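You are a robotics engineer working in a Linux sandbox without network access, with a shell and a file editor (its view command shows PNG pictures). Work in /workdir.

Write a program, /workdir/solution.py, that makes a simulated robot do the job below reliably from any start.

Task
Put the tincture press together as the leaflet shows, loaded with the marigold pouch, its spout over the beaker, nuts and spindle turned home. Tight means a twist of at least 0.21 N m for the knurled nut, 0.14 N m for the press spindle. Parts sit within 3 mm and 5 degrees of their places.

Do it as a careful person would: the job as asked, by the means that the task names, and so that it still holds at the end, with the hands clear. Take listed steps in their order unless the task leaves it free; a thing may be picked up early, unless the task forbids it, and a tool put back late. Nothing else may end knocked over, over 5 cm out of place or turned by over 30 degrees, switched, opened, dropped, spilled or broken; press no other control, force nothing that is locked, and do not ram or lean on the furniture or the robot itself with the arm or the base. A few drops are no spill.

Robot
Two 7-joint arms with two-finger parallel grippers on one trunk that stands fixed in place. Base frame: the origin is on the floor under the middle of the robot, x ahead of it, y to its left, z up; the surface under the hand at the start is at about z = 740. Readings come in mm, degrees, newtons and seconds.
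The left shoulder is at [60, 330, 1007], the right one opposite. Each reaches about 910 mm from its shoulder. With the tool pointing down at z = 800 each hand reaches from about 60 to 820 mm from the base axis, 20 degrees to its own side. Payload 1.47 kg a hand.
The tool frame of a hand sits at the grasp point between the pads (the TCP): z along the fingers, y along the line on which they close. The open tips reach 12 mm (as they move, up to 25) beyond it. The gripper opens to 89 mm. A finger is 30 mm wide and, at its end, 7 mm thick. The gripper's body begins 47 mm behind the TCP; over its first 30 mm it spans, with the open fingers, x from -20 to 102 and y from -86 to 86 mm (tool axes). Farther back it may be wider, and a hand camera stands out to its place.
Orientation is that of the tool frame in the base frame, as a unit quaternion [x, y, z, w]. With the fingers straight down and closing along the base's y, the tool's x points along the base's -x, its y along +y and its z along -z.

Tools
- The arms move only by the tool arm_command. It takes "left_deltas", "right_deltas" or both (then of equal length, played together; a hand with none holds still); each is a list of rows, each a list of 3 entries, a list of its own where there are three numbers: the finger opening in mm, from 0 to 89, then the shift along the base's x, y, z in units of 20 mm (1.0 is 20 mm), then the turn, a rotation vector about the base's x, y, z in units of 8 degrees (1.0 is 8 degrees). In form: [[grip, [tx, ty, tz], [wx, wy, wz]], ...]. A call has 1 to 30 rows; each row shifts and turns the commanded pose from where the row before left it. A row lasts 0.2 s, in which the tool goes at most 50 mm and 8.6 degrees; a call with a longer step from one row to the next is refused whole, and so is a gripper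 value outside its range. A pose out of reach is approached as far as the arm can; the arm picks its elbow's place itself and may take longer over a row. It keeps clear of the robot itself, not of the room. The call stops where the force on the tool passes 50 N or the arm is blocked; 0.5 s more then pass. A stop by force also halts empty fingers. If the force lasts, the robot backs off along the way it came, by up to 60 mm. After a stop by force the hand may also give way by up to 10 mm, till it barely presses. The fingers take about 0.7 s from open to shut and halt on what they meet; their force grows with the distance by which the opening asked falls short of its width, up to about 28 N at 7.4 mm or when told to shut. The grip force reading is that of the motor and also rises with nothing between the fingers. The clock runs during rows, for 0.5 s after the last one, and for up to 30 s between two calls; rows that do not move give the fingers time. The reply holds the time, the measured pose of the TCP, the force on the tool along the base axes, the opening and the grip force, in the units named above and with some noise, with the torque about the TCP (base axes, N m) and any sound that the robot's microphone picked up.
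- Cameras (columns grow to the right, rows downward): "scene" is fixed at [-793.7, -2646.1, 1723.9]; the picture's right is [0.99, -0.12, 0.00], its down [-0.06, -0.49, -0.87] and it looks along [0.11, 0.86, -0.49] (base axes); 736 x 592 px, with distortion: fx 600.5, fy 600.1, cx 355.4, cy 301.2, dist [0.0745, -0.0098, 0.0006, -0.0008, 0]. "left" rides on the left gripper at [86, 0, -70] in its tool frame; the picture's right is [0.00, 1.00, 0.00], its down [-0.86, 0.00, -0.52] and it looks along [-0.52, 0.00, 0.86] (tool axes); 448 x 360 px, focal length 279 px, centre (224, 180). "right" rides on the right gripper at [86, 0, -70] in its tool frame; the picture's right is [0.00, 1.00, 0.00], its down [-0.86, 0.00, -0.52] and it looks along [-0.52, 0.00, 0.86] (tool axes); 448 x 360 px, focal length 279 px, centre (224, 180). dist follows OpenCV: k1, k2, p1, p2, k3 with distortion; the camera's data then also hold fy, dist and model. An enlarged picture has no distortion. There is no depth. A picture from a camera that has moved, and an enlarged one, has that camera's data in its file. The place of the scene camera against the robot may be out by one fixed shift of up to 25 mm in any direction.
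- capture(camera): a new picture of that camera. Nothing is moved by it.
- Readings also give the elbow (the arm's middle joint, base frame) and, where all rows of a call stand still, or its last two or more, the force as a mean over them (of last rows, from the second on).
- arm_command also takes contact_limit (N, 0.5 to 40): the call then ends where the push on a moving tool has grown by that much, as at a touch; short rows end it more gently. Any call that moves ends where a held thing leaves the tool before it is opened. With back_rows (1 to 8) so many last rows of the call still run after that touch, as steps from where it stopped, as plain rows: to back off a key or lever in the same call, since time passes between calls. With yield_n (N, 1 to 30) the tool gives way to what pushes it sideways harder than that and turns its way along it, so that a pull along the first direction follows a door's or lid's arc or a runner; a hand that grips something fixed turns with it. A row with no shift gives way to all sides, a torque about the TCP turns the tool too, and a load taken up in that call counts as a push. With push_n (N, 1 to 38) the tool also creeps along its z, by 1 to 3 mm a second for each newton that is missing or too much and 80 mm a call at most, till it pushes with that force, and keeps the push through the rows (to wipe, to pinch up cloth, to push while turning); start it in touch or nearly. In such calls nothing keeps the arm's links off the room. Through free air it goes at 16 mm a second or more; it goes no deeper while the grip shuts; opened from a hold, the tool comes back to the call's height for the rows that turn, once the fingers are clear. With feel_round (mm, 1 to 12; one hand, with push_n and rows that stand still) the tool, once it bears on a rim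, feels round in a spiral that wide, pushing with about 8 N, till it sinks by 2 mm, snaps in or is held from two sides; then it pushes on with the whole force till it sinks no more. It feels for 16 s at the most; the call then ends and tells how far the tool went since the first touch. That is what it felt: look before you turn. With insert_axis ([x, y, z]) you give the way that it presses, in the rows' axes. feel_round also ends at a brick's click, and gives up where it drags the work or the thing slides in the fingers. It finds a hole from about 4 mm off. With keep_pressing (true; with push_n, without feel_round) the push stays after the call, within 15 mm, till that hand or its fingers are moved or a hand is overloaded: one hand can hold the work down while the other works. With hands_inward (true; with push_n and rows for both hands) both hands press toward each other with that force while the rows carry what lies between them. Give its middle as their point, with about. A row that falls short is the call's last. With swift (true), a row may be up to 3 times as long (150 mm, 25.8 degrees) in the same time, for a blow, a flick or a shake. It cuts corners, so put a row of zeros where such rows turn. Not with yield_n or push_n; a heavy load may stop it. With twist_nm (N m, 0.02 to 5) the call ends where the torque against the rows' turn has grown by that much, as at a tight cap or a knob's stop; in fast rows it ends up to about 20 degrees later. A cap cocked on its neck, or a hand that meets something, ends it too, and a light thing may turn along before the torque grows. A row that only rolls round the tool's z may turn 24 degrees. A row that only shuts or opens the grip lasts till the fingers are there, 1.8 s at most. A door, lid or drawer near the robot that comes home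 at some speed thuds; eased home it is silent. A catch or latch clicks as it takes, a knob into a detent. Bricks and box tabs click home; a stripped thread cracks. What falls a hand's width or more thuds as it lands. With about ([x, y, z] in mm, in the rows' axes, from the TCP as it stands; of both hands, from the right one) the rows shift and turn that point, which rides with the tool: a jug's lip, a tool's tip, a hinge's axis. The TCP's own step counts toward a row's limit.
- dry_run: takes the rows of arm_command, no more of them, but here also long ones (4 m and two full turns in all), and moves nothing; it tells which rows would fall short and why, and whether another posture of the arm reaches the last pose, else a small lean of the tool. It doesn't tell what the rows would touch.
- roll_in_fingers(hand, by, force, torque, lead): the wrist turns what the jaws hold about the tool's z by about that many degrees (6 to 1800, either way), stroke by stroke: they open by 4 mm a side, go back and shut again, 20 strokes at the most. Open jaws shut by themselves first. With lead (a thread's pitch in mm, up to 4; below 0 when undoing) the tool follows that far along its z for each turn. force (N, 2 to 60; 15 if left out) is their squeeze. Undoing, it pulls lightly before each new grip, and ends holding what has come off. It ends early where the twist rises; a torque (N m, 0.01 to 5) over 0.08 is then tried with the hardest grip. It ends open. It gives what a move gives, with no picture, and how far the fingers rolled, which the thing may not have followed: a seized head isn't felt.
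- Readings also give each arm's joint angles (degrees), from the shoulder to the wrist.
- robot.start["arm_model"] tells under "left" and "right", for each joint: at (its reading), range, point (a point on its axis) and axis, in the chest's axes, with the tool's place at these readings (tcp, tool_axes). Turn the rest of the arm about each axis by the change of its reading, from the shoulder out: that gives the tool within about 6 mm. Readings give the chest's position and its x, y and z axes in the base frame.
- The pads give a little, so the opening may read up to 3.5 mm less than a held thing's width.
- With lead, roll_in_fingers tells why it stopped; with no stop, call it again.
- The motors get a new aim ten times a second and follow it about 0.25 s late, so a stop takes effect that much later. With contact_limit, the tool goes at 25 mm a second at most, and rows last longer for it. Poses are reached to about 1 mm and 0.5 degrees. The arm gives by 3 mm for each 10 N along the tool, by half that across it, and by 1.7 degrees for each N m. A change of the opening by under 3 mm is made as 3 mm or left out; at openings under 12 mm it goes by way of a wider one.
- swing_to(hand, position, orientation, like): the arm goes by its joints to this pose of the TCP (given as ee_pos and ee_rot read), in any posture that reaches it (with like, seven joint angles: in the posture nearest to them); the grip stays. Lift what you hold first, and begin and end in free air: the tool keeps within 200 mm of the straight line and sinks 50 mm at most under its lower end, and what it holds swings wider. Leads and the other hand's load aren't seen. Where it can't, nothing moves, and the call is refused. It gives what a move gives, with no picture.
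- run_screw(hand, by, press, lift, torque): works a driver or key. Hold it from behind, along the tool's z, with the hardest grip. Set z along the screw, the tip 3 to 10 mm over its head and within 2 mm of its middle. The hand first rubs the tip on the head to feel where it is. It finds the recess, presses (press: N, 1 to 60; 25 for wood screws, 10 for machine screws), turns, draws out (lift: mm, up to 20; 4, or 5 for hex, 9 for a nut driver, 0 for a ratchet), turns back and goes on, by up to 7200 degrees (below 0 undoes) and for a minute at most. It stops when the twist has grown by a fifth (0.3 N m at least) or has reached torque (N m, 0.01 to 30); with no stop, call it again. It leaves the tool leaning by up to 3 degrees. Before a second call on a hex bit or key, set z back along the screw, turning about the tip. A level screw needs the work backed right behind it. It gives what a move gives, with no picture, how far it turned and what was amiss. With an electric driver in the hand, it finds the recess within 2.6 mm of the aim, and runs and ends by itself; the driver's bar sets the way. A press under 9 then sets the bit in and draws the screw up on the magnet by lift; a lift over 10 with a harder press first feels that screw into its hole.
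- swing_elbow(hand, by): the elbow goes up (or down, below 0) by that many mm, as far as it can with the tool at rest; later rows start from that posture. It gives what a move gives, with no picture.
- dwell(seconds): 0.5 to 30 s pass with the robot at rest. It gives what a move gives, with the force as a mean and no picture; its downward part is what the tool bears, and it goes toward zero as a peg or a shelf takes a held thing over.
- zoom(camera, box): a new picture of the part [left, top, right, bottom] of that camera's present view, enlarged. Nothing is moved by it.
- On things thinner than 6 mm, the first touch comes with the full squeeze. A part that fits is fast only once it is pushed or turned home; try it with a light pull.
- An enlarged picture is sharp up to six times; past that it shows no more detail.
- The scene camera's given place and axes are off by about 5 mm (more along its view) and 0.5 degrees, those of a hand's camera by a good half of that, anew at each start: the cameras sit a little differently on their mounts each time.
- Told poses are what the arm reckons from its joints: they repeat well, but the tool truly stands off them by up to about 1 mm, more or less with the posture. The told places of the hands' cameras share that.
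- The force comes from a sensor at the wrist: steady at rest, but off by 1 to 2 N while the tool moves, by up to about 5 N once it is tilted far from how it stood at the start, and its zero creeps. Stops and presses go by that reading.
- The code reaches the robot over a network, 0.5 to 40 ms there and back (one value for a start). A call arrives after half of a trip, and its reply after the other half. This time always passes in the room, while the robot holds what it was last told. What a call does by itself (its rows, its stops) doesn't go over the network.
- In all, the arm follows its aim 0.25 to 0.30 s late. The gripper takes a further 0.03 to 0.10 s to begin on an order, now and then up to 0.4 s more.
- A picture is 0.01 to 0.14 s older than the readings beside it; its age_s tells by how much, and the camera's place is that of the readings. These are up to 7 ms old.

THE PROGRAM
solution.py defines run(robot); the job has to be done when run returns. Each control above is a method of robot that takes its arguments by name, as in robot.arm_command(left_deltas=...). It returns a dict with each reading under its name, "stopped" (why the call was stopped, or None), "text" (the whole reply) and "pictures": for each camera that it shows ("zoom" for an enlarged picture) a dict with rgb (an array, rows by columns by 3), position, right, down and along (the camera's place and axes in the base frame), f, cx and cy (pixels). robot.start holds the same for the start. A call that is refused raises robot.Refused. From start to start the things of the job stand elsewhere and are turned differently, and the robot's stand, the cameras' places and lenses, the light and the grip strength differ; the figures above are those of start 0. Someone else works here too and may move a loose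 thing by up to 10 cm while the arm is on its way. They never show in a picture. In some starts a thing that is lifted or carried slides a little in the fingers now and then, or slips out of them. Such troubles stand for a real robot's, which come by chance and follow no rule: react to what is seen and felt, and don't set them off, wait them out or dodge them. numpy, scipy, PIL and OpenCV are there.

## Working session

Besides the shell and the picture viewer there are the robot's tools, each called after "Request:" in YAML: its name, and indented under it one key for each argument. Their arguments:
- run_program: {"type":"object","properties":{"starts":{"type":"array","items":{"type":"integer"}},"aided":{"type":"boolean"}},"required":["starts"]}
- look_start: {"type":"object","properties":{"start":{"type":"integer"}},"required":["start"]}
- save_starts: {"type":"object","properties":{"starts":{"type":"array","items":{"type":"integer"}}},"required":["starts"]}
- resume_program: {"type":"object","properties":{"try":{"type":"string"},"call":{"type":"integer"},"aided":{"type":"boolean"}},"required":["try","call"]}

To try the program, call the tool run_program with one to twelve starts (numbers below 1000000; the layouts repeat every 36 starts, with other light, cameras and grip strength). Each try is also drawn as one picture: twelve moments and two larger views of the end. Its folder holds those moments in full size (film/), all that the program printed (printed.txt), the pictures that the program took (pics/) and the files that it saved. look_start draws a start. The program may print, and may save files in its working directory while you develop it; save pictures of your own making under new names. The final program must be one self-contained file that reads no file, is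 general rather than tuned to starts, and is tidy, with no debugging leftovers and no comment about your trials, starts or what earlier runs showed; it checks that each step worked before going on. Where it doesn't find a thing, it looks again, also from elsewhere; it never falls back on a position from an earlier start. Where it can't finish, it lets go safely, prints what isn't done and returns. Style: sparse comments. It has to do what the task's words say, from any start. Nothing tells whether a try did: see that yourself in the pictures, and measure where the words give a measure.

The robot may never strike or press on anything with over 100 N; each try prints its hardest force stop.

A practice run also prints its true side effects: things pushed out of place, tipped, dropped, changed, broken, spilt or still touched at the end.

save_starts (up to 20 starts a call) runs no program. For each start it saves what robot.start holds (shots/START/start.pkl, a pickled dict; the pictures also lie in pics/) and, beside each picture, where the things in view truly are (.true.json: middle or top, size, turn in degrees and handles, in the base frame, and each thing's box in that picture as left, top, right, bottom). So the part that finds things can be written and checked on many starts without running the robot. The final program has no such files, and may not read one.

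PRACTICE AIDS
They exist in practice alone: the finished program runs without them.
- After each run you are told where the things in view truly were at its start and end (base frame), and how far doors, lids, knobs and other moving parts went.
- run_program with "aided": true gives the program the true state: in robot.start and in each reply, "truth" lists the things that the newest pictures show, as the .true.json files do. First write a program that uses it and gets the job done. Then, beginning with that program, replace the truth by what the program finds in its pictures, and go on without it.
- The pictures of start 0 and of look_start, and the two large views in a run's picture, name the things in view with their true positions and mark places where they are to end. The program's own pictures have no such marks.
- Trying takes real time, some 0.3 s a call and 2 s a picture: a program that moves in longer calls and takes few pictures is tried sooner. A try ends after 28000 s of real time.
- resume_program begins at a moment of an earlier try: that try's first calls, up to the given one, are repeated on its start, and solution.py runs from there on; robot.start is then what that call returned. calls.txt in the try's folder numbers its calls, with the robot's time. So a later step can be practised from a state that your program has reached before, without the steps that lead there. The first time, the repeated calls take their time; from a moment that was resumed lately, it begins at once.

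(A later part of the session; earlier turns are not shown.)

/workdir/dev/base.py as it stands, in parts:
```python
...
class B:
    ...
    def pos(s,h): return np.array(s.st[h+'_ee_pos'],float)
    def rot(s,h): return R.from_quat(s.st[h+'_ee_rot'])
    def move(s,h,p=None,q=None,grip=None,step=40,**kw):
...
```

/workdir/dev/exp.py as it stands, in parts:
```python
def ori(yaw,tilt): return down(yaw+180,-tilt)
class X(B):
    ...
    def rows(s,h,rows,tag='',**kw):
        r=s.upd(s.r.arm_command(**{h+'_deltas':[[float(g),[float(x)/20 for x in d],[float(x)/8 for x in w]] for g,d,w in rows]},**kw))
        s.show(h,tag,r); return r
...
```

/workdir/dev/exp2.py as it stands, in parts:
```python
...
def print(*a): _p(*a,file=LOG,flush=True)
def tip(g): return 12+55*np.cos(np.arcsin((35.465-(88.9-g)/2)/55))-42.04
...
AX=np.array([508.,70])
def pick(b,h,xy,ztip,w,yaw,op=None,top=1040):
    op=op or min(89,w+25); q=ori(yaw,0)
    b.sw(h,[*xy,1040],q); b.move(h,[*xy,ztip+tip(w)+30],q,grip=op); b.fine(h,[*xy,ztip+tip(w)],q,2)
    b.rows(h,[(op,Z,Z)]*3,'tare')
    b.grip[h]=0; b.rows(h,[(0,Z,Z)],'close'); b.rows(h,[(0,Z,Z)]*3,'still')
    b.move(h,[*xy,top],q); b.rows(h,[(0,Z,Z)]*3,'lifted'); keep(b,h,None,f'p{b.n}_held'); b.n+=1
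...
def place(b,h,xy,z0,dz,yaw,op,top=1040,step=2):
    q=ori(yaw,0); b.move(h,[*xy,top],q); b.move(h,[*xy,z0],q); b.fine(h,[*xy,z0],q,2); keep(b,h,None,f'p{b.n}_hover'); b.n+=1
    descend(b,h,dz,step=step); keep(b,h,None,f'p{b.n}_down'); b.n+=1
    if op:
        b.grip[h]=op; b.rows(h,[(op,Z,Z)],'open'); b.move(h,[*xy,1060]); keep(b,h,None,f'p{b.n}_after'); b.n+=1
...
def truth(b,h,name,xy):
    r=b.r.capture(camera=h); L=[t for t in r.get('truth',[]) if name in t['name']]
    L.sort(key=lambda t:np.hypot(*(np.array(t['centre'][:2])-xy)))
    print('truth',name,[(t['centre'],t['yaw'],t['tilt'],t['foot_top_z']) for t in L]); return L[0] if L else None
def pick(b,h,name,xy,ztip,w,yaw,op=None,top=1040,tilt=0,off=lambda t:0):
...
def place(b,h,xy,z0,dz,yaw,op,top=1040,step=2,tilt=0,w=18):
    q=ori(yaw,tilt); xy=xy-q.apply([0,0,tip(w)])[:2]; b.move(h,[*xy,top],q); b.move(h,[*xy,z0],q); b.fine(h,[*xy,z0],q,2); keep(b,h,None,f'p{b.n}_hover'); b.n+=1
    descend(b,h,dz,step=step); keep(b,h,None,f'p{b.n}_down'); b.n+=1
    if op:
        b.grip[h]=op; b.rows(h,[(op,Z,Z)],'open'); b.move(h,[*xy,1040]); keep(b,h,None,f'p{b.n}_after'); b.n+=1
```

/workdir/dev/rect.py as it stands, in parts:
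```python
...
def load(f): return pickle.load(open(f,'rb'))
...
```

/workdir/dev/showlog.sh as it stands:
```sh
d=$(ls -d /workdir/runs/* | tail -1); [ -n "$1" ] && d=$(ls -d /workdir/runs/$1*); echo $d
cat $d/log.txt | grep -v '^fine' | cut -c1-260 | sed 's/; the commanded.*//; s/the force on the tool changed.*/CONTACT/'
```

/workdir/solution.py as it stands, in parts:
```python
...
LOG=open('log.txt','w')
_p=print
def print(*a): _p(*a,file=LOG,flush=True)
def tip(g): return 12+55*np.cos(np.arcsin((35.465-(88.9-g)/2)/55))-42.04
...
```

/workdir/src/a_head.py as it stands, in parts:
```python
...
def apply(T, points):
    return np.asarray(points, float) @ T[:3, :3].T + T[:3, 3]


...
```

```bash
cd /workdir; bash dev/showlog.sh
```

```text
/workdir/runs/018_start4
still 271.8 [507.7, -2.2, 975.1] [89.68, -0.24, -0.08] F [-0.1, -0.1, -0.6] T [0.01, -0.02, 0.0] g 28.1 28.1 []
down 273.7 [508.1, -2.1, 969.5] [89.68, -0.24, -0.08] F [1.1, -0.4, -0.8] T [0.0, -0.04, -0.01] g 28.1 27.9 ["stopped in row 7 (right hand): CONTACT
still 274.9 [508.1, -2.1, 969.5] [89.68, -0.24, -0.08] F [1.4, -0.7, -1.1] T [0.01, 0.0, -0.01] g 28.1 27.6 []
truth nut [([508.0, -2.0, 946.0], -94.0, 0, [938.0, 954.0]), ([305.0, 92.0, 748.0], -68.0, 0, [740.0, 756.0])]
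turn 275.9 [508.2, -2.1, 969.3] [44.52, -0.32, -0.13] F [0.8, -1.2, 4.1] T [-0.02, 0.0, 0.04] g 28.1 28.1 []
turn 277.0 [508.3, -2.3, 969.1] [-0.34, -0.34, 0.0] F [1.9, -1.4, 2.3] T [-0.03, -0.09, 0.03] g 28.1 28.3 []
turn 278.0 [508.2, -2.4, 969.0] [-45.18, -0.51, -0.04] F [2.2, -1.1, 1.4] T [-0.02, -0.02, 0.04] g 28.1 27.7 []
turn 279.0 [508.0, -2.6, 968.7] [-90.49, -0.16, 0.16] F [-0.1, -3.8, 4.1] T [-0.07, 0.06, 0.04] g 28.1 28.1 []
truth nut [([508.0, -2.0, 946.0], 85.0, 0, [938.0, 954.0]), ([305.0, 92.0, 748.0], -68.0, 0, [740.0, 756.0])]
[48.5, 16.7, -14.1, 96.0, 4.0, 67.8, 124.0]
pull 280.5 [508.0, -2.5, 968.7] [-90.41, -0.24, 0.08] F [1.5, -2.2, 0.5] T [-0.01, 0.03, -0.01] g 28.1 28.4 []
still 281.4 [508.1, -2.5, 968.7] [-90.32, -0.24, 0.08] F [1.4, -2.6, 0.7] T [0.01, 0.06, -0.01] g 28.1 28.5 []
roll 308.1 [508.3, -2.6, 967.4] [-90.48, -0.49, -0.48] F [-0.1, 0.0, 0.1] T [0.0, -0.02, 0.01] g 42.2 0.1 ['fingers rolled: 360.0', 'strokes: 3']
truth nut [([508.0, -2.0, 945.0], 85.0, 0, [937.0, 953.0]), ([305.0, 92.0, 748.0], -68.0, 0, [740.0, 756.0])]
[42.2, 17.0, -6.9, 95.1, 2.1, 68.6, 125.3]
roll 335.1 [508.4, -2.2, 966.9] [-90.65, -0.25, -0.73] F [-0.3, 0.1, 0.0] T [-0.01, -0.04, 0.0] g 42.2 0.1 ['fingers rolled: 360.0', 'strokes: 3']
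truth nut [([508.0, -2.0, 943.0], 85.0, 0, [935.0, 951.0]), ([305.0, 92.0, 748.0], -68.0, 0, [740.0, 756.0])]
[38.6, 17.1, -2.9, 95.1, 1.2, 68.6, 126.1]
roll 362.1 [508.1, -1.7, 965.7] [-90.81, -0.09, -0.73] F [-0.4, 0.2, -0.1] T [-0.03, -0.05, 0.0] g 42.2 0.1 ['fingers rolled: 360.0', 'strokes: 3']
truth nut [([508.0, -2.0, 942.0], 84.0, 0, [934.0, 950.0]), ([305.0, 92.0, 748.0], -68.0, 0, [740.0, 756.0])]
[36.8, 17.2, -0.8, 95.1, 0.7, 68.5, 126.5]
roll 422.0 [507.9, -2.9, 962.4] [-120.92, -0.17, -0.62] F [0.1, -0.1, -0.3] T [0.02, 0.02, 0.0] g 41.4 0.2 ['fingers rolled: 930.0', 'strokes: 6']
truth nut [([508.0, -2.0, 939.0], -110.0, 0, [931.0, 947.0]), ([305.0, 92.0, 748.0], -68.0, 0, [740.0, 756.0])]
[37.9, 16.8, -2.2, 96.2, 1.3, 67.4, 156.2]
clock: 422.0
left_ee_pos: [351.0, 448.9, 1080.2]
left_ee_rot: [0.985, 0.172, 0.0, 0.002]
left_contact_force: [-0.3, 0.2, 0.1]
left_mean force: [-0.3, 0.03, 0.16]
left_wrist_torque: [-0.03, -0.04, -0.02]
left_finger_gap: 62.3
left_grasp_force: 0.1
left_joint angles: [-21.8, -31.9, -0.4, 127.5, -0.1, 84.3, -2.4]
left_elbow: [-42.0, 289.1, 1284.0]
right_ee_pos: [507.9, -2.9, 962.4]
right_ee_rot: [-0.493, 0.87, 0.004, -0.004]
right_contact_force: [0.1, -0.1, -0.3]
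right_mean force: [-0.14, -0.35, -0.41]
right_wrist_torque: [0.02, 0.02, 0.0]
right_finger_gap: 41.4
right_grasp_force: 0.2
right_joint angles: [37.9, 16.8, -2.2, 96.2, 1.3, 67.4, 156.2]
right_elbow: [168.0, -249.0, 1272.0]
chest position: [0.3, 0.1, 1007.0]
chest axes: [[1.0, 0.0, 0.0], [0.0, 1.0, 0.0], [0.0, 0.0, 1.0]]
fingers rolled: 930.0
strokes: 6
roll 444.1 [507.5, -2.5, 962.0] [19.34, 0.66, 0.23] F [-0.2, 0.1, -0.4] T [-0.02, -0.02, 0.0] g 41.4 0.1 ['fingers rolled: 35.0', 'strokes: 2', 'stopped: the twist at the wrist rose to the torque asked for']
truth nut [([508.0, -2.0, 939.0], -111.0, 0, [931.0, 947.0]), ([305.0, 92.0, 748.0], -68.0, 0, [740.0, 756.0])]
[24.2, 17.4, 13.7, 96.0, -4.0, 67.7, 19.5]
clock: 444.1
left_ee_pos: [351.0, 448.9, 1080.2]
left_ee_rot: [0.985, 0.172, 0.0, 0.002]
left_contact_force: [-0.6, -0.2, 0.3]
left_mean force: [-0.63, -0.13, 0.34]
left_wrist_torque: [0.02, -0.09, -0.02]
left_finger_gap: 62.3
left_grasp_force: 0.1
left_joint angles: [-21.8, -31.9, -0.4, 127.5, -0.1, 84.3, -2.4]
left_elbow: [-42.0, 289.1, 1284.0]
right_ee_pos: [507.5, -2.5, 962.0]
right_ee_rot: [0.986, 0.168, -0.006, -0.001]
right_contact_force: [-0.2, 0.1, -0.4]
right_mean force: [0.1, 0.5, -0.31]
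right_wrist_torque: [-0.02, -0.02, 0.0]
right_finger_gap: 41.4
right_grasp_force: 0.1
right_joint angles: [24.2, 17.4, 13.7, 96.0, -4.0, 67.7, 19.5]
right_elbow: [178.9, -263.1, 1271.1]
chest position: [0.3, 0.1, 1007.0]
chest axes: [[1.0, 0.0, 0.0], [0.0, 1.0, 0.0], [0.0, 0.0, 1.0]]
fingers rolled: 35.0
strokes: 2
stopped: the twist at the wrist rose to the torque asked for
```

```bash
cd /workdir
tail -2 runs/018_start4/calls.txt; cat dev/base.py dev/kin.py dev/exp.py dev/exp2.py > solution.py; cat >> solution.py <<'E'
import time
def strokes(b,h,name,xy,ztip,w,yaw,tilt,sweep,pitch,n,step=7.5,tw=0.2):
    for k in range(n):
        q=ori(yaw+sweep/2,tilt); m=int(sweep/step)
        if k:
            b.grip[h]=w+10; b.rows(h,[(w+10,Z,Z)],'open')
            b.move(h,np.r_[xy,ztip]-q.apply([0,0,tip(w)]),q)
            b.grip[h]=0; b.rows(h,[(0,Z,Z)],'close')
        ab=b.rot(h).apply([0,0,tip(w)])
        r=b.rows(h,[(0,[0,0,-pitch*step/360],[0,0,-step])]*m,'turn',about=list(map(float,ab)),twist_nm=tw)
        ztip-=pitch*sweep/360
        if k%3==0: truth(b,h,name,xy)
        if r['stopped']:
            b.rows(h,[(0,Z,Z)]*3,'held'); truth(b,h,name,xy); return
def run(robot):
    t0=time.time()
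    st=pickle.load(open('/workdir/shots/4/start.pkl','rb'))
    b=X(robot,st); h='right'; b.grip[h]=42
    b.rows(h,[(42,[0,0,30],Z)]*3,'up')
    pick(b,'right','nut',(305,92),747,28,60,tilt=15); place(b,'right',AX+[0,72],985,25,90,0,step=1,tilt=15,w=28)
    truth(b,h,'nut',AX+[0,72])
    zt=(b.pos(h)+b.rot(h).apply([0,0,tip(28)]))[2]
    strokes(b,h,'nut',AX+[0,72],zt,28,45,15,90,1.25,32)
    b.rows(h,[(40,Z,Z)],'open'); b.rows(h,[(40,[0,0,30],Z)]*3,'up'); b.grip[h]=40
    print(time.time()-t0)
    pick(b,'right','spindle',(538,-230),828,28,0,tilt=15,top=1070); place(b,'right',AX,1060,100,80,0,step=2,tilt=15,w=28,top=1070)
    truth(b,h,'spindle',AX)
    print(time.time()-t0)
E
```

```text
251 444.1 s roll_in_fingers
252 444.1 s capture
```

Request:
resume_program:
  try: "018_start4"
  call: 252
  aided: true

```text
start 4: the program ran to its end; ended at 687 s after 149 calls; force stops 0; side effects: press spindle is still touched; picture: runs/019_start4/film.png
truly, at the start (base frame, mm): small beaker middle [607.0, 14.0, 759.0], turned 12.0 degrees; juice pan middle [372.0, 417.0, 750.0], turned -114.0 degrees; drain plate middle [649.0, 544.0, 746.0], turned -3.0 degrees; press basket middle [381.0, 225.0, 771.0], turned 169.0 degrees; marigold pouch middle [537.0, 264.0, 761.0], turned 75.0 degrees; pressing plate middle [326.0, -75.0, 752.0], turned -142.0 degrees; spacer tube middle [538.0, -105.0, 804.0], turned -90.0 degrees; spacer tube middle [538.0, -160.0, 804.0], turned -90.0 degrees; crossbar middle [374.0, -218.0, 752.0], turned 105.0 degrees; handwheel middle [640.0, -113.0, 750.0], turned 101.0 degrees; knurled nut middle [305.0, 92.0, 748.0], turned -68.0 degrees; knurled nut middle [558.0, -62.0, 748.0], turned -94.0 degrees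; press spindle middle [538.0, -230.0, 802.0], turned -90.0 degrees; press base middle [476.0, 70.0, 846.0], turned -90.0 degrees
truly, at the end (base frame, mm): small beaker middle [428.0, 70.0, 773.0], turned 103.0 degrees; juice pan middle [496.0, 69.0, 808.0], turned -90.0 degrees; press basket middle [507.0, 69.0, 833.0], turned 114.0 degrees; pressing plate middle [508.0, 70.0, 868.0], turned -87.0 degrees; spacer tube middle [508.0, 142.0, 859.0], turned -67.0 degrees; spacer tube middle [508.0, -1.0, 859.0], turned -90.0 degrees; crossbar middle [508.0, 70.0, 927.0], turned 90.0 degrees; handwheel middle [640.0, -113.0, 750.0], turned 101.0 degrees; knurled nut middle [508.0, 142.0, 939.0], turned -45.0 degrees; knurled nut middle [508.0, -2.0, 939.0], turned -111.0 degrees; press spindle middle [508.0, 70.0, 939.0], turned -10.0 degrees; press base middle [476.0, 70.0, 846.0], turned -90.0 degrees; leaflet middle [767.0, 169.0, 873.0], turned -96.0 degrees
```

```bash
cd /workdir; bash dev/showlog.sh | grep -v '^open'
```

```text
/workdir/runs/019_start4
up 445.3 [507.3, -2.9, 1050.7] [19.23, 0.66, 0.23] F [-0.2, 0.0, -0.6] T [-0.02, -0.02, 0.0] g 41.4 0.0 []
truth nut [([305.0, 92.0, 748.0], -68.0, 0, [740.0, 756.0]), ([508.0, -2.0, 939.0], -111.0, 0, [931.0, 947.0])]
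close 452.3 [302.5, 87.1, 771.2] [59.9, -14.88, 0.05] F [-0.2, -0.2, 0.4] T [0.02, -0.02, 0.0] g 27.7 27.3 []
still 453.5 [302.5, 87.1, 771.2] [59.9, -14.88, 0.05] F [0.1, -0.1, 0.1] T [0.01, 0.02, 0.01] g 27.7 28.2 []
lifted 456.6 [301.6, 85.8, 1039.4] [60.0, -15.13, 0.02] F [0.1, -0.3, -0.7] T [0.04, 0.0, 0.0] g 27.7 27.9 []
truth nut [([304.0, 91.0, 1016.0], -68.0, 0, [1008.0, 1024.0]), ([508.0, -2.0, 939.0], -111.0, 0, [931.0, 947.0])]
down 465.1 [508.4, 135.8, 969.8] [90.16, -15.03, 0.06] F [0.3, -0.1, -0.1] T [0.09, 0.01, 0.01] g 27.4 27.8 ["stopped in row 16 (right hand): CONTACT
still 466.3 [508.4, 135.8, 969.8] [90.16, -15.03, 0.06] F [0.2, -0.4, -0.1] T [0.08, 0.0, 0.01] g 27.4 28.3 []
truth nut [([508.0, 142.0, 946.0], -42.0, 0, [938.0, 954.0]), ([508.0, -2.0, 939.0], -111.0, 0, [931.0, 947.0])]
turn 469.3 [502.1, 142.0, 969.6] [-0.1, -14.95, -0.1] F [3.3, 1.8, -2.1] T [0.0, -0.03, 0.05] g 27.4 28.0 []
truth nut [([508.0, 142.0, 946.0], -133.0, 0, [938.0, 954.0]), ([508.0, -2.0, 939.0], -111.0, 0, [931.0, 947.0])]
close 474.7 [508.4, 135.4, 970.0] [89.97, -14.87, 0.25] F [2.1, -0.2, -0.2] T [0.04, -0.07, -0.02] g 27.4 28.8 []
turn 477.7 [501.6, 141.8, 969.9] [-0.02, -15.06, 0.12] F [3.1, 0.7, 0.1] T [-0.02, -0.01, 0.04] g 27.4 27.7 []
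close 482.6 [508.2, 135.8, 969.0] [90.24, -14.7, 0.05] F [1.8, -0.1, -0.2] T [0.03, -0.01, 0.0] g 27.4 28.2 []
turn 485.6 [502.4, 141.9, 968.8] [0.0, -14.82, 0.0] F [0.9, -2.6, 0.1] T [0.02, -0.01, 0.0] g 27.4 28.1 []
close 491.7 [508.3, 135.2, 969.1] [90.17, -14.79, -0.02] F [-0.3, -0.1, 2.0] T [0.02, 0.01, 0.0] g 27.4 28.0 []
turn 494.7 [501.4, 141.6, 968.8] [0.12, -15.06, -0.02] F [0.4, 1.1, 2.5] T [-0.03, -0.01, 0.01] g 27.4 28.1 []
truth nut [([508.0, 142.0, 945.0], -45.0, 0, [937.0, 953.0]), ([508.0, -2.0, 939.0], -111.0, 0, [931.0, 947.0])]
close 499.7 [508.2, 136.4, 969.0] [90.2, -14.71, -0.27] F [0.2, -0.3, 0.0] T [0.0, 0.01, 0.01] g 27.0 27.8 []
turn 502.6 [503.0, 141.9, 968.9] [-0.2, -15.06, -0.2] F [1.3, -2.1, -0.2] T [0.04, 0.01, 0.0] g 27.0 28.3 []
close 507.7 [508.5, 135.8, 967.8] [89.95, -14.87, 0.42] F [0.5, 0.0, -0.1] T [0.01, -0.04, 0.0] g 27.0 28.0 []
turn 510.7 [502.2, 141.6, 967.6] [-0.4, -14.93, 0.4] F [-1.3, 1.9, -0.2] T [-0.06, -0.03, 0.01] g 27.0 27.7 []
close 515.6 [508.2, 135.6, 968.3] [90.18, -15.19, -0.11] F [1.6, 0.3, 0.0] T [0.03, 0.0, 0.01] g 27.4 27.9 []
turn 518.6 [502.0, 141.7, 968.1] [0.0, -15.4, 0.0] F [2.4, 0.8, 0.0] T [-0.03, -0.01, 0.04] g 27.4 27.8 []
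truth nut [([508.0, 142.0, 944.0], 45.0, 0, [936.0, 952.0]), ([508.0, -2.0, 939.0], -111.0, 0, [931.0, 947.0])]
close 523.5 [508.1, 136.2, 967.9] [90.19, -14.95, -0.19] F [-0.5, -0.7, 0.4] T [0.02, 0.03, 0.03] g 27.4 27.8 []
turn 526.6 [502.7, 141.7, 967.9] [0.27, -15.06, -0.27] F [1.0, -1.3, 0.0] T [0.03, -0.08, 0.04] g 27.4 27.7 []
close 531.5 [508.2, 135.4, 968.3] [90.12, -14.95, 0.31] F [0.2, -0.1, -0.1] T [0.0, 0.0, 0.02] g 27.4 27.7 []
turn 534.5 [501.9, 141.6, 967.8] [-0.13, -14.95, 0.13] F [-0.9, 1.6, 0.0] T [-0.02, -0.03, 0.01] g 27.4 27.9 []
close 539.8 [508.3, 136.0, 967.1] [90.01, -15.19, -0.08] F [1.2, 0.1, -0.1] T [0.02, -0.06, -0.02] g 27.4 28.5 []
turn 542.7 [502.4, 141.7, 967.0] [0.0, -15.4, 0.0] F [2.0, 0.9, -0.1] T [-0.03, -0.05, 0.03] g 27.4 28.0 []
truth nut [([508.0, 142.0, 943.0], 135.0, 0, [935.0, 951.0]), ([508.0, -2.0, 939.0], -111.0, 0, [931.0, 947.0])]
close 547.9 [508.3, 135.1, 967.2] [90.13, -14.78, -0.34] F [1.6, 0.4, 0.0] T [0.04, -0.09, -0.01] g 27.4 27.9 []
turn 550.9 [501.5, 141.7, 967.0] [-0.2, -14.93, -0.2] F [3.3, 1.3, 0.0] T [-0.02, 0.0, 0.04] g 27.4 28.1 []
close 555.9 [508.2, 136.4, 966.8] [89.93, -14.7, -0.07] F [0.4, 0.2, 0.3] T [0.0, -0.01, 0.01] g 27.4 27.6 []
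turn 558.8 [502.8, 141.9, 966.4] [-0.22, -14.7, -0.09] F [0.8, -2.3, 0.4] T [0.07, 0.0, -0.02] g 27.4 27.9 []
close 564.0 [508.2, 135.2, 967.0] [90.14, -14.95, 0.14] F [1.1, 0.5, 0.2] T [-0.04, -0.02, 0.0] g 27.4 28.1 []
turn 567.0 [501.7, 141.9, 966.6] [0.24, -14.93, -0.03] F [0.1, -1.0, -0.1] T [-0.03, -0.06, -0.02] g 27.4 28.1 []
truth nut [([508.0, 142.0, 942.0], -135.0, 0, [934.0, 950.0]), ([508.0, -2.0, 939.0], -111.0, 0, [931.0, 947.0])]
close 572.0 [508.1, 135.6, 965.9] [89.82, -15.03, 0.11] F [2.4, -0.2, -0.1] T [0.03, -0.04, 0.02] g 27.4 27.4 []
turn 575.0 [502.0, 141.7, 965.4] [0.0, -15.06, 0.0] F [1.0, -2.1, 0.6] T [0.02, -0.02, -0.01] g 27.4 27.7 []
close 579.9 [508.2, 135.0, 965.8] [89.82, -15.03, 0.11] F [-0.5, -0.5, -0.2] T [0.02, -0.02, 0.01] g 27.0 28.1 []
turn 582.8 [501.5, 141.9, 965.3] [-0.25, -14.95, 0.15] F [-1.1, 1.8, 0.0] T [-0.01, -0.04, 0.0] g 27.0 27.8 []
close 587.8 [508.2, 135.4, 965.6] [90.34, -15.19, -0.13] F [0.2, -0.1, 0.0] T [0.02, -0.01, 0.02] g 27.4 27.5 []
turn 590.7 [501.7, 141.9, 965.2] [-0.12, -15.29, 0.02] F [2.1, 1.5, -0.3] T [-0.05, -0.11, 0.02] g 27.4 28.5 []
truth nut [([508.0, 142.0, 941.0], -46.0, 0, [933.0, 949.0]), ([508.0, -2.0, 939.0], -111.0, 0, [931.0, 947.0])]
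close 595.7 [508.2, 136.3, 964.9] [90.26, -14.7, -0.12] F [-2.0, -0.7, 0.1] T [0.01, -0.01, 0.02] g 27.4 27.9 []
turn 598.6 [502.6, 141.8, 964.6] [0.25, -14.7, -0.15] F [-0.4, -2.7, -0.1] T [-0.01, -0.08, 0.01] g 27.4 27.9 []
close 603.8 [508.4, 135.3, 964.5] [89.97, -14.87, 0.25] F [-0.2, 0.3, -0.2] T [-0.02, 0.0, 0.02] g 27.4 27.4 []
turn 606.7 [501.6, 141.7, 964.0] [-0.03, -14.93, 0.24] F [-0.8, 2.8, 0.0] T [-0.09, -0.01, 0.04] g 27.4 28.4 []
close 612.1 [508.0, 134.9, 964.4] [89.88, -14.95, -0.31] F [1.3, 0.2, -0.7] T [-0.01, -0.08, -0.02] g 27.4 27.4 []
turn 615.0 [501.3, 141.8, 964.2] [-0.07, -14.93, -0.34] F [0.6, 0.4, -0.1] T [-0.09, -0.01, 0.01] g 27.4 27.9 []
truth nut [([508.0, 142.0, 940.0], 45.0, 0, [932.0, 948.0]), ([508.0, -2.0, 939.0], -111.0, 0, [931.0, 947.0])]
close 620.0 [508.2, 135.8, 964.6] [90.1, -15.11, 0.48] F [-1.0, -0.3, 0.1] T [-0.02, -0.05, 0.0] g 27.4 27.8 []
turn 623.0 [502.2, 141.7, 964.3] [-0.16, -14.93, 0.37] F [-2.7, -1.0, -0.1] T [-0.06, -0.02, 0.01] g 27.4 27.6 []
close 628.2 [508.2, 135.9, 963.7] [90.17, -14.95, -0.02] F [1.3, 0.3, 0.0] T [0.01, -0.08, -0.01] g 27.4 28.1 []
turn 631.1 [502.3, 141.8, 963.3] [0.12, -15.06, -0.02] F [0.2, -2.2, 0.7] T [-0.01, -0.05, -0.01] g 27.4 28.1 []
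close 636.2 [508.2, 135.4, 963.2] [90.16, -15.19, 0.06] F [1.7, 0.3, 0.1] T [0.02, -0.07, 0.0] g 27.4 28.2 []
turn 639.2 [501.6, 141.8, 962.5] [0.1, -15.29, 0.1] F [3.2, 1.3, 0.0] T [0.01, -0.02, 0.05] g 27.4 28.2 []
truth nut [([508.0, 142.0, 940.0], 134.0, 0, [932.0, 948.0]), ([508.0, -2.0, 939.0], -111.0, 0, [931.0, 947.0])]
close 644.2 [508.2, 135.3, 962.1] [90.37, -14.87, -0.29] F [-1.3, -2.2, 0.9] T [0.04, 0.03, 0.04] g 27.4 27.8 []
turn 647.1 [501.8, 141.9, 961.9] [0.05, -14.59, -0.35] F [-2.4, -2.6, 0.4] T [0.0, 0.02, 0.01] g 27.4 27.8 []
close 652.3 [508.3, 136.1, 961.8] [90.16, -15.19, 0.06] F [0.7, 0.2, 0.0] T [-0.03, -0.02, 0.02] g 27.4 28.3 []
turn 655.5 [502.2, 141.8, 961.5] [0.46, -15.17, 0.05] F [-0.8, -1.1, 0.1] T [-0.25, -0.06, -0.05] g 27.0 27.5 ['stopped in row 12 (right hand): the torque grew by the amount asked
held 656.7 [502.2, 141.8, 961.5] [0.47, -15.17, -0.06] F [-0.9, -1.0, 0.0] T [0.08, -0.12, -0.08] g 27.0 27.5 []
truth nut [([508.0, 142.0, 939.0], -45.0, 0, [931.0, 947.0]), ([508.0, -2.0, 939.0], -111.0, 0, [931.0, 947.0])]
up 659.0 [502.1, 141.7, 1051.5] [0.46, -15.17, 0.05] F [-0.4, 0.5, -0.1] T [-0.07, -0.06, -0.01] g 39.5 0.1 []
457.07697653770447
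truth spindle [([538.0, -230.0, 802.0], -90.0, 0, [744.0, 860.0])]
close 666.9 [531.7, -229.9, 852.0] [-0.38, -14.95, 0.28] F [-0.2, 0.3, -0.3] T [-0.04, -0.05, 0.0] g 28.1 27.5 []
still 668.0 [531.7, -230.0, 852.0] [-0.38, -14.95, 0.28] F [-0.3, 0.4, 0.0] T [-0.03, -0.04, 0.0] g 28.1 27.6 []
lifted 671.0 [531.6, -229.8, 1070.1] [0.25, -14.95, -0.15] F [-0.5, 0.1, -1.3] T [-0.01, -0.07, 0.0] g 28.1 27.9 []
truth spindle [([538.0, -230.0, 1020.0], -89.0, 1, [961.0, 1078.0])]
down 683.5 [507.5, 63.7, 999.5] [79.58, -14.99, 0.23] F [-0.5, 0.0, -1.2] T [-0.02, -0.07, -0.01] g 28.1 27.3 []
down 685.4 [507.4, 63.5, 989.0] [79.67, -15.09, 0.14] F [-0.3, -0.4, -0.3] T [0.05, -0.01, 0.0] g 28.1 27.7 ["stopped in row 7 (right hand): CONTACT
still 686.6 [507.4, 63.5, 989.0] [79.67, -15.09, 0.14] F [-0.3, -0.3, -0.3] T [0.04, -0.02, 0.01] g 28.1 28.1 []
truth spindle [([508.0, 70.0, 939.0], -10.0, 0, [881.0, 997.0])]
486.256676197052
```

```bash
cd /workdir
tail -1 runs/019_start4/calls.txt; python3 - <<'E'
s=open('/workdir/solution.py').read()
s=s[:s.index('def run(robot):')]
s=s.replace("def print(*a): _p(*a,file=LOG,flush=True)","import time\nT0=time.time()\ndef print(*a): _p(*a,'RT%.1f'%(time.time()-T0),file=LOG,flush=True)")
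s+='''
def curve(b,h,w,top,step,n=30):
    for k in range(n):
        ab=b.rot(h).apply([0,0,tip(w)])
        r=b.rows(h,[(0,Z,[0,0,-step])]+[(0,Z,Z)],'curve',about=list(map(float,ab)))
        if r[h+'_wrist_torque'][2]>top: break
def regrip(b,h,xy,zt,w,q):
    b.grip[h]=w+10; b.rows(h,[(w+10,Z,Z)],'open'); b.move(h,np.r_[xy,zt]-q.apply([0,0,tip(w)]),q); b.grip[h]=0; b.rows(h,[(0,Z,Z)],'close')
def run(robot):
    st=pickle.load(open('/workdir/shots/4/start.pkl','rb'))
    b=X(robot,st); h='right'; b.grip[h]=0
    zt=(b.pos(h)+b.rot(h).apply([0,0,tip(28)]))[2]
    strokes(b,h,'spindle',AX,zt,28,20,15,120,2.5,32,tw=0.1)
    zt=(b.pos(h)+b.rot(h).apply([0,0,tip(28)]))[2]
    regrip(b,h,AX,zt,28,ori(80,15)); curve(b,h,28,0.3,3); t=truth(b,h,'spindle',AX); truth(b,h,'pressing',AX); truth(b,h,'crossbar',AX)
    b.rows(h,[(40,Z,Z)],'open'); b.rows(h,[(40,[0,0,30],Z)]*2,'up'); b.grip[h]=40; t=truth(b,h,'spindle',AX)
    pick(b,h,'wheel',(640,-113),750,24,11,op=38,top=1060)
    place(b,h,AX,1030,45,t['yaw']%90,38,top=1060,step=1); truth(b,h,'wheel',AX)
    q=ori(90,15); b.move(h,np.r_[AX+[0,72],1020]-q.apply([0,0,25]),q)
    b.move(h,np.r_[AX+[0,72],939]-q.apply([0,0,25]),q); b.grip[h]=0; b.rows(h,[(0,Z,Z)],'close'); curve(b,h,28,0.45,1); truth(b,h,'nut',AX+[0,72])
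    b.rows(h,[(40,Z,Z)],'open'); b.rows(h,[(40,[0,0,30],Z)]*3,'up')
'''
open('/workdir/solution.py','w').write(s)
E
```

```text
401 686.6 s capture
```

Request:
resume_program:
  try: "019_start4"
  call: 400
  aided: true

```text
start 4: the program ran to its end; ended at 926 s after 159 calls; force stops 0; side effects: none; picture: runs/020_start4/film.png
truly, at the start (base frame, mm): small beaker middle [607.0, 14.0, 759.0], turned 12.0 degrees; juice pan middle [372.0, 417.0, 750.0], turned -114.0 degrees; drain plate middle [649.0, 544.0, 746.0], turned -3.0 degrees; press basket middle [381.0, 225.0, 771.0], turned 169.0 degrees; marigold pouch middle [537.0, 264.0, 761.0], turned 75.0 degrees; pressing plate middle [326.0, -75.0, 752.0], turned -142.0 degrees; spacer tube middle [538.0, -105.0, 804.0], turned -90.0 degrees; spacer tube middle [538.0, -160.0, 804.0], turned -90.0 degrees; crossbar middle [374.0, -218.0, 752.0], turned 105.0 degrees; handwheel middle [640.0, -113.0, 750.0], turned 101.0 degrees; knurled nut middle [305.0, 92.0, 748.0], turned -68.0 degrees; knurled nut middle [558.0, -62.0, 748.0], turned -94.0 degrees; press spindle middle [538.0, -230.0, 802.0], turned -90.0 degrees; press base middle [476.0, 70.0, 846.0], turned -90.0 degrees
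truly, at the end (base frame, mm): small beaker middle [440.0, 84.0, 773.0], turned 95.0 degrees; juice pan middle [508.0, 74.0, 808.0], turned -97.0 degrees; press basket middle [519.0, 72.0, 833.0], turned 107.0 degrees; pressing plate middle [519.0, 74.0, 868.0], turned -95.0 degrees; spacer tube middle [529.0, 144.0, 859.0], turned -74.0 degrees; spacer tube middle [510.0, 2.0, 859.0], turned -97.0 degrees; crossbar middle [520.0, 73.0, 927.0], turned 83.0 degrees; handwheel middle [488.0, 361.0, 750.0], turned -124.0 degrees; knurled nut middle [529.0, 145.0, 939.0], turned -53.0 degrees; knurled nut middle [510.0, 2.0, 939.0], turned -118.0 degrees; press spindle middle [520.0, 73.0, 928.0], turned 96.0 degrees; press base middle [487.0, 77.0, 846.0], turned -97.0 degrees; leaflet middle [767.0, 169.0, 873.0], turned -96.0 degrees
```

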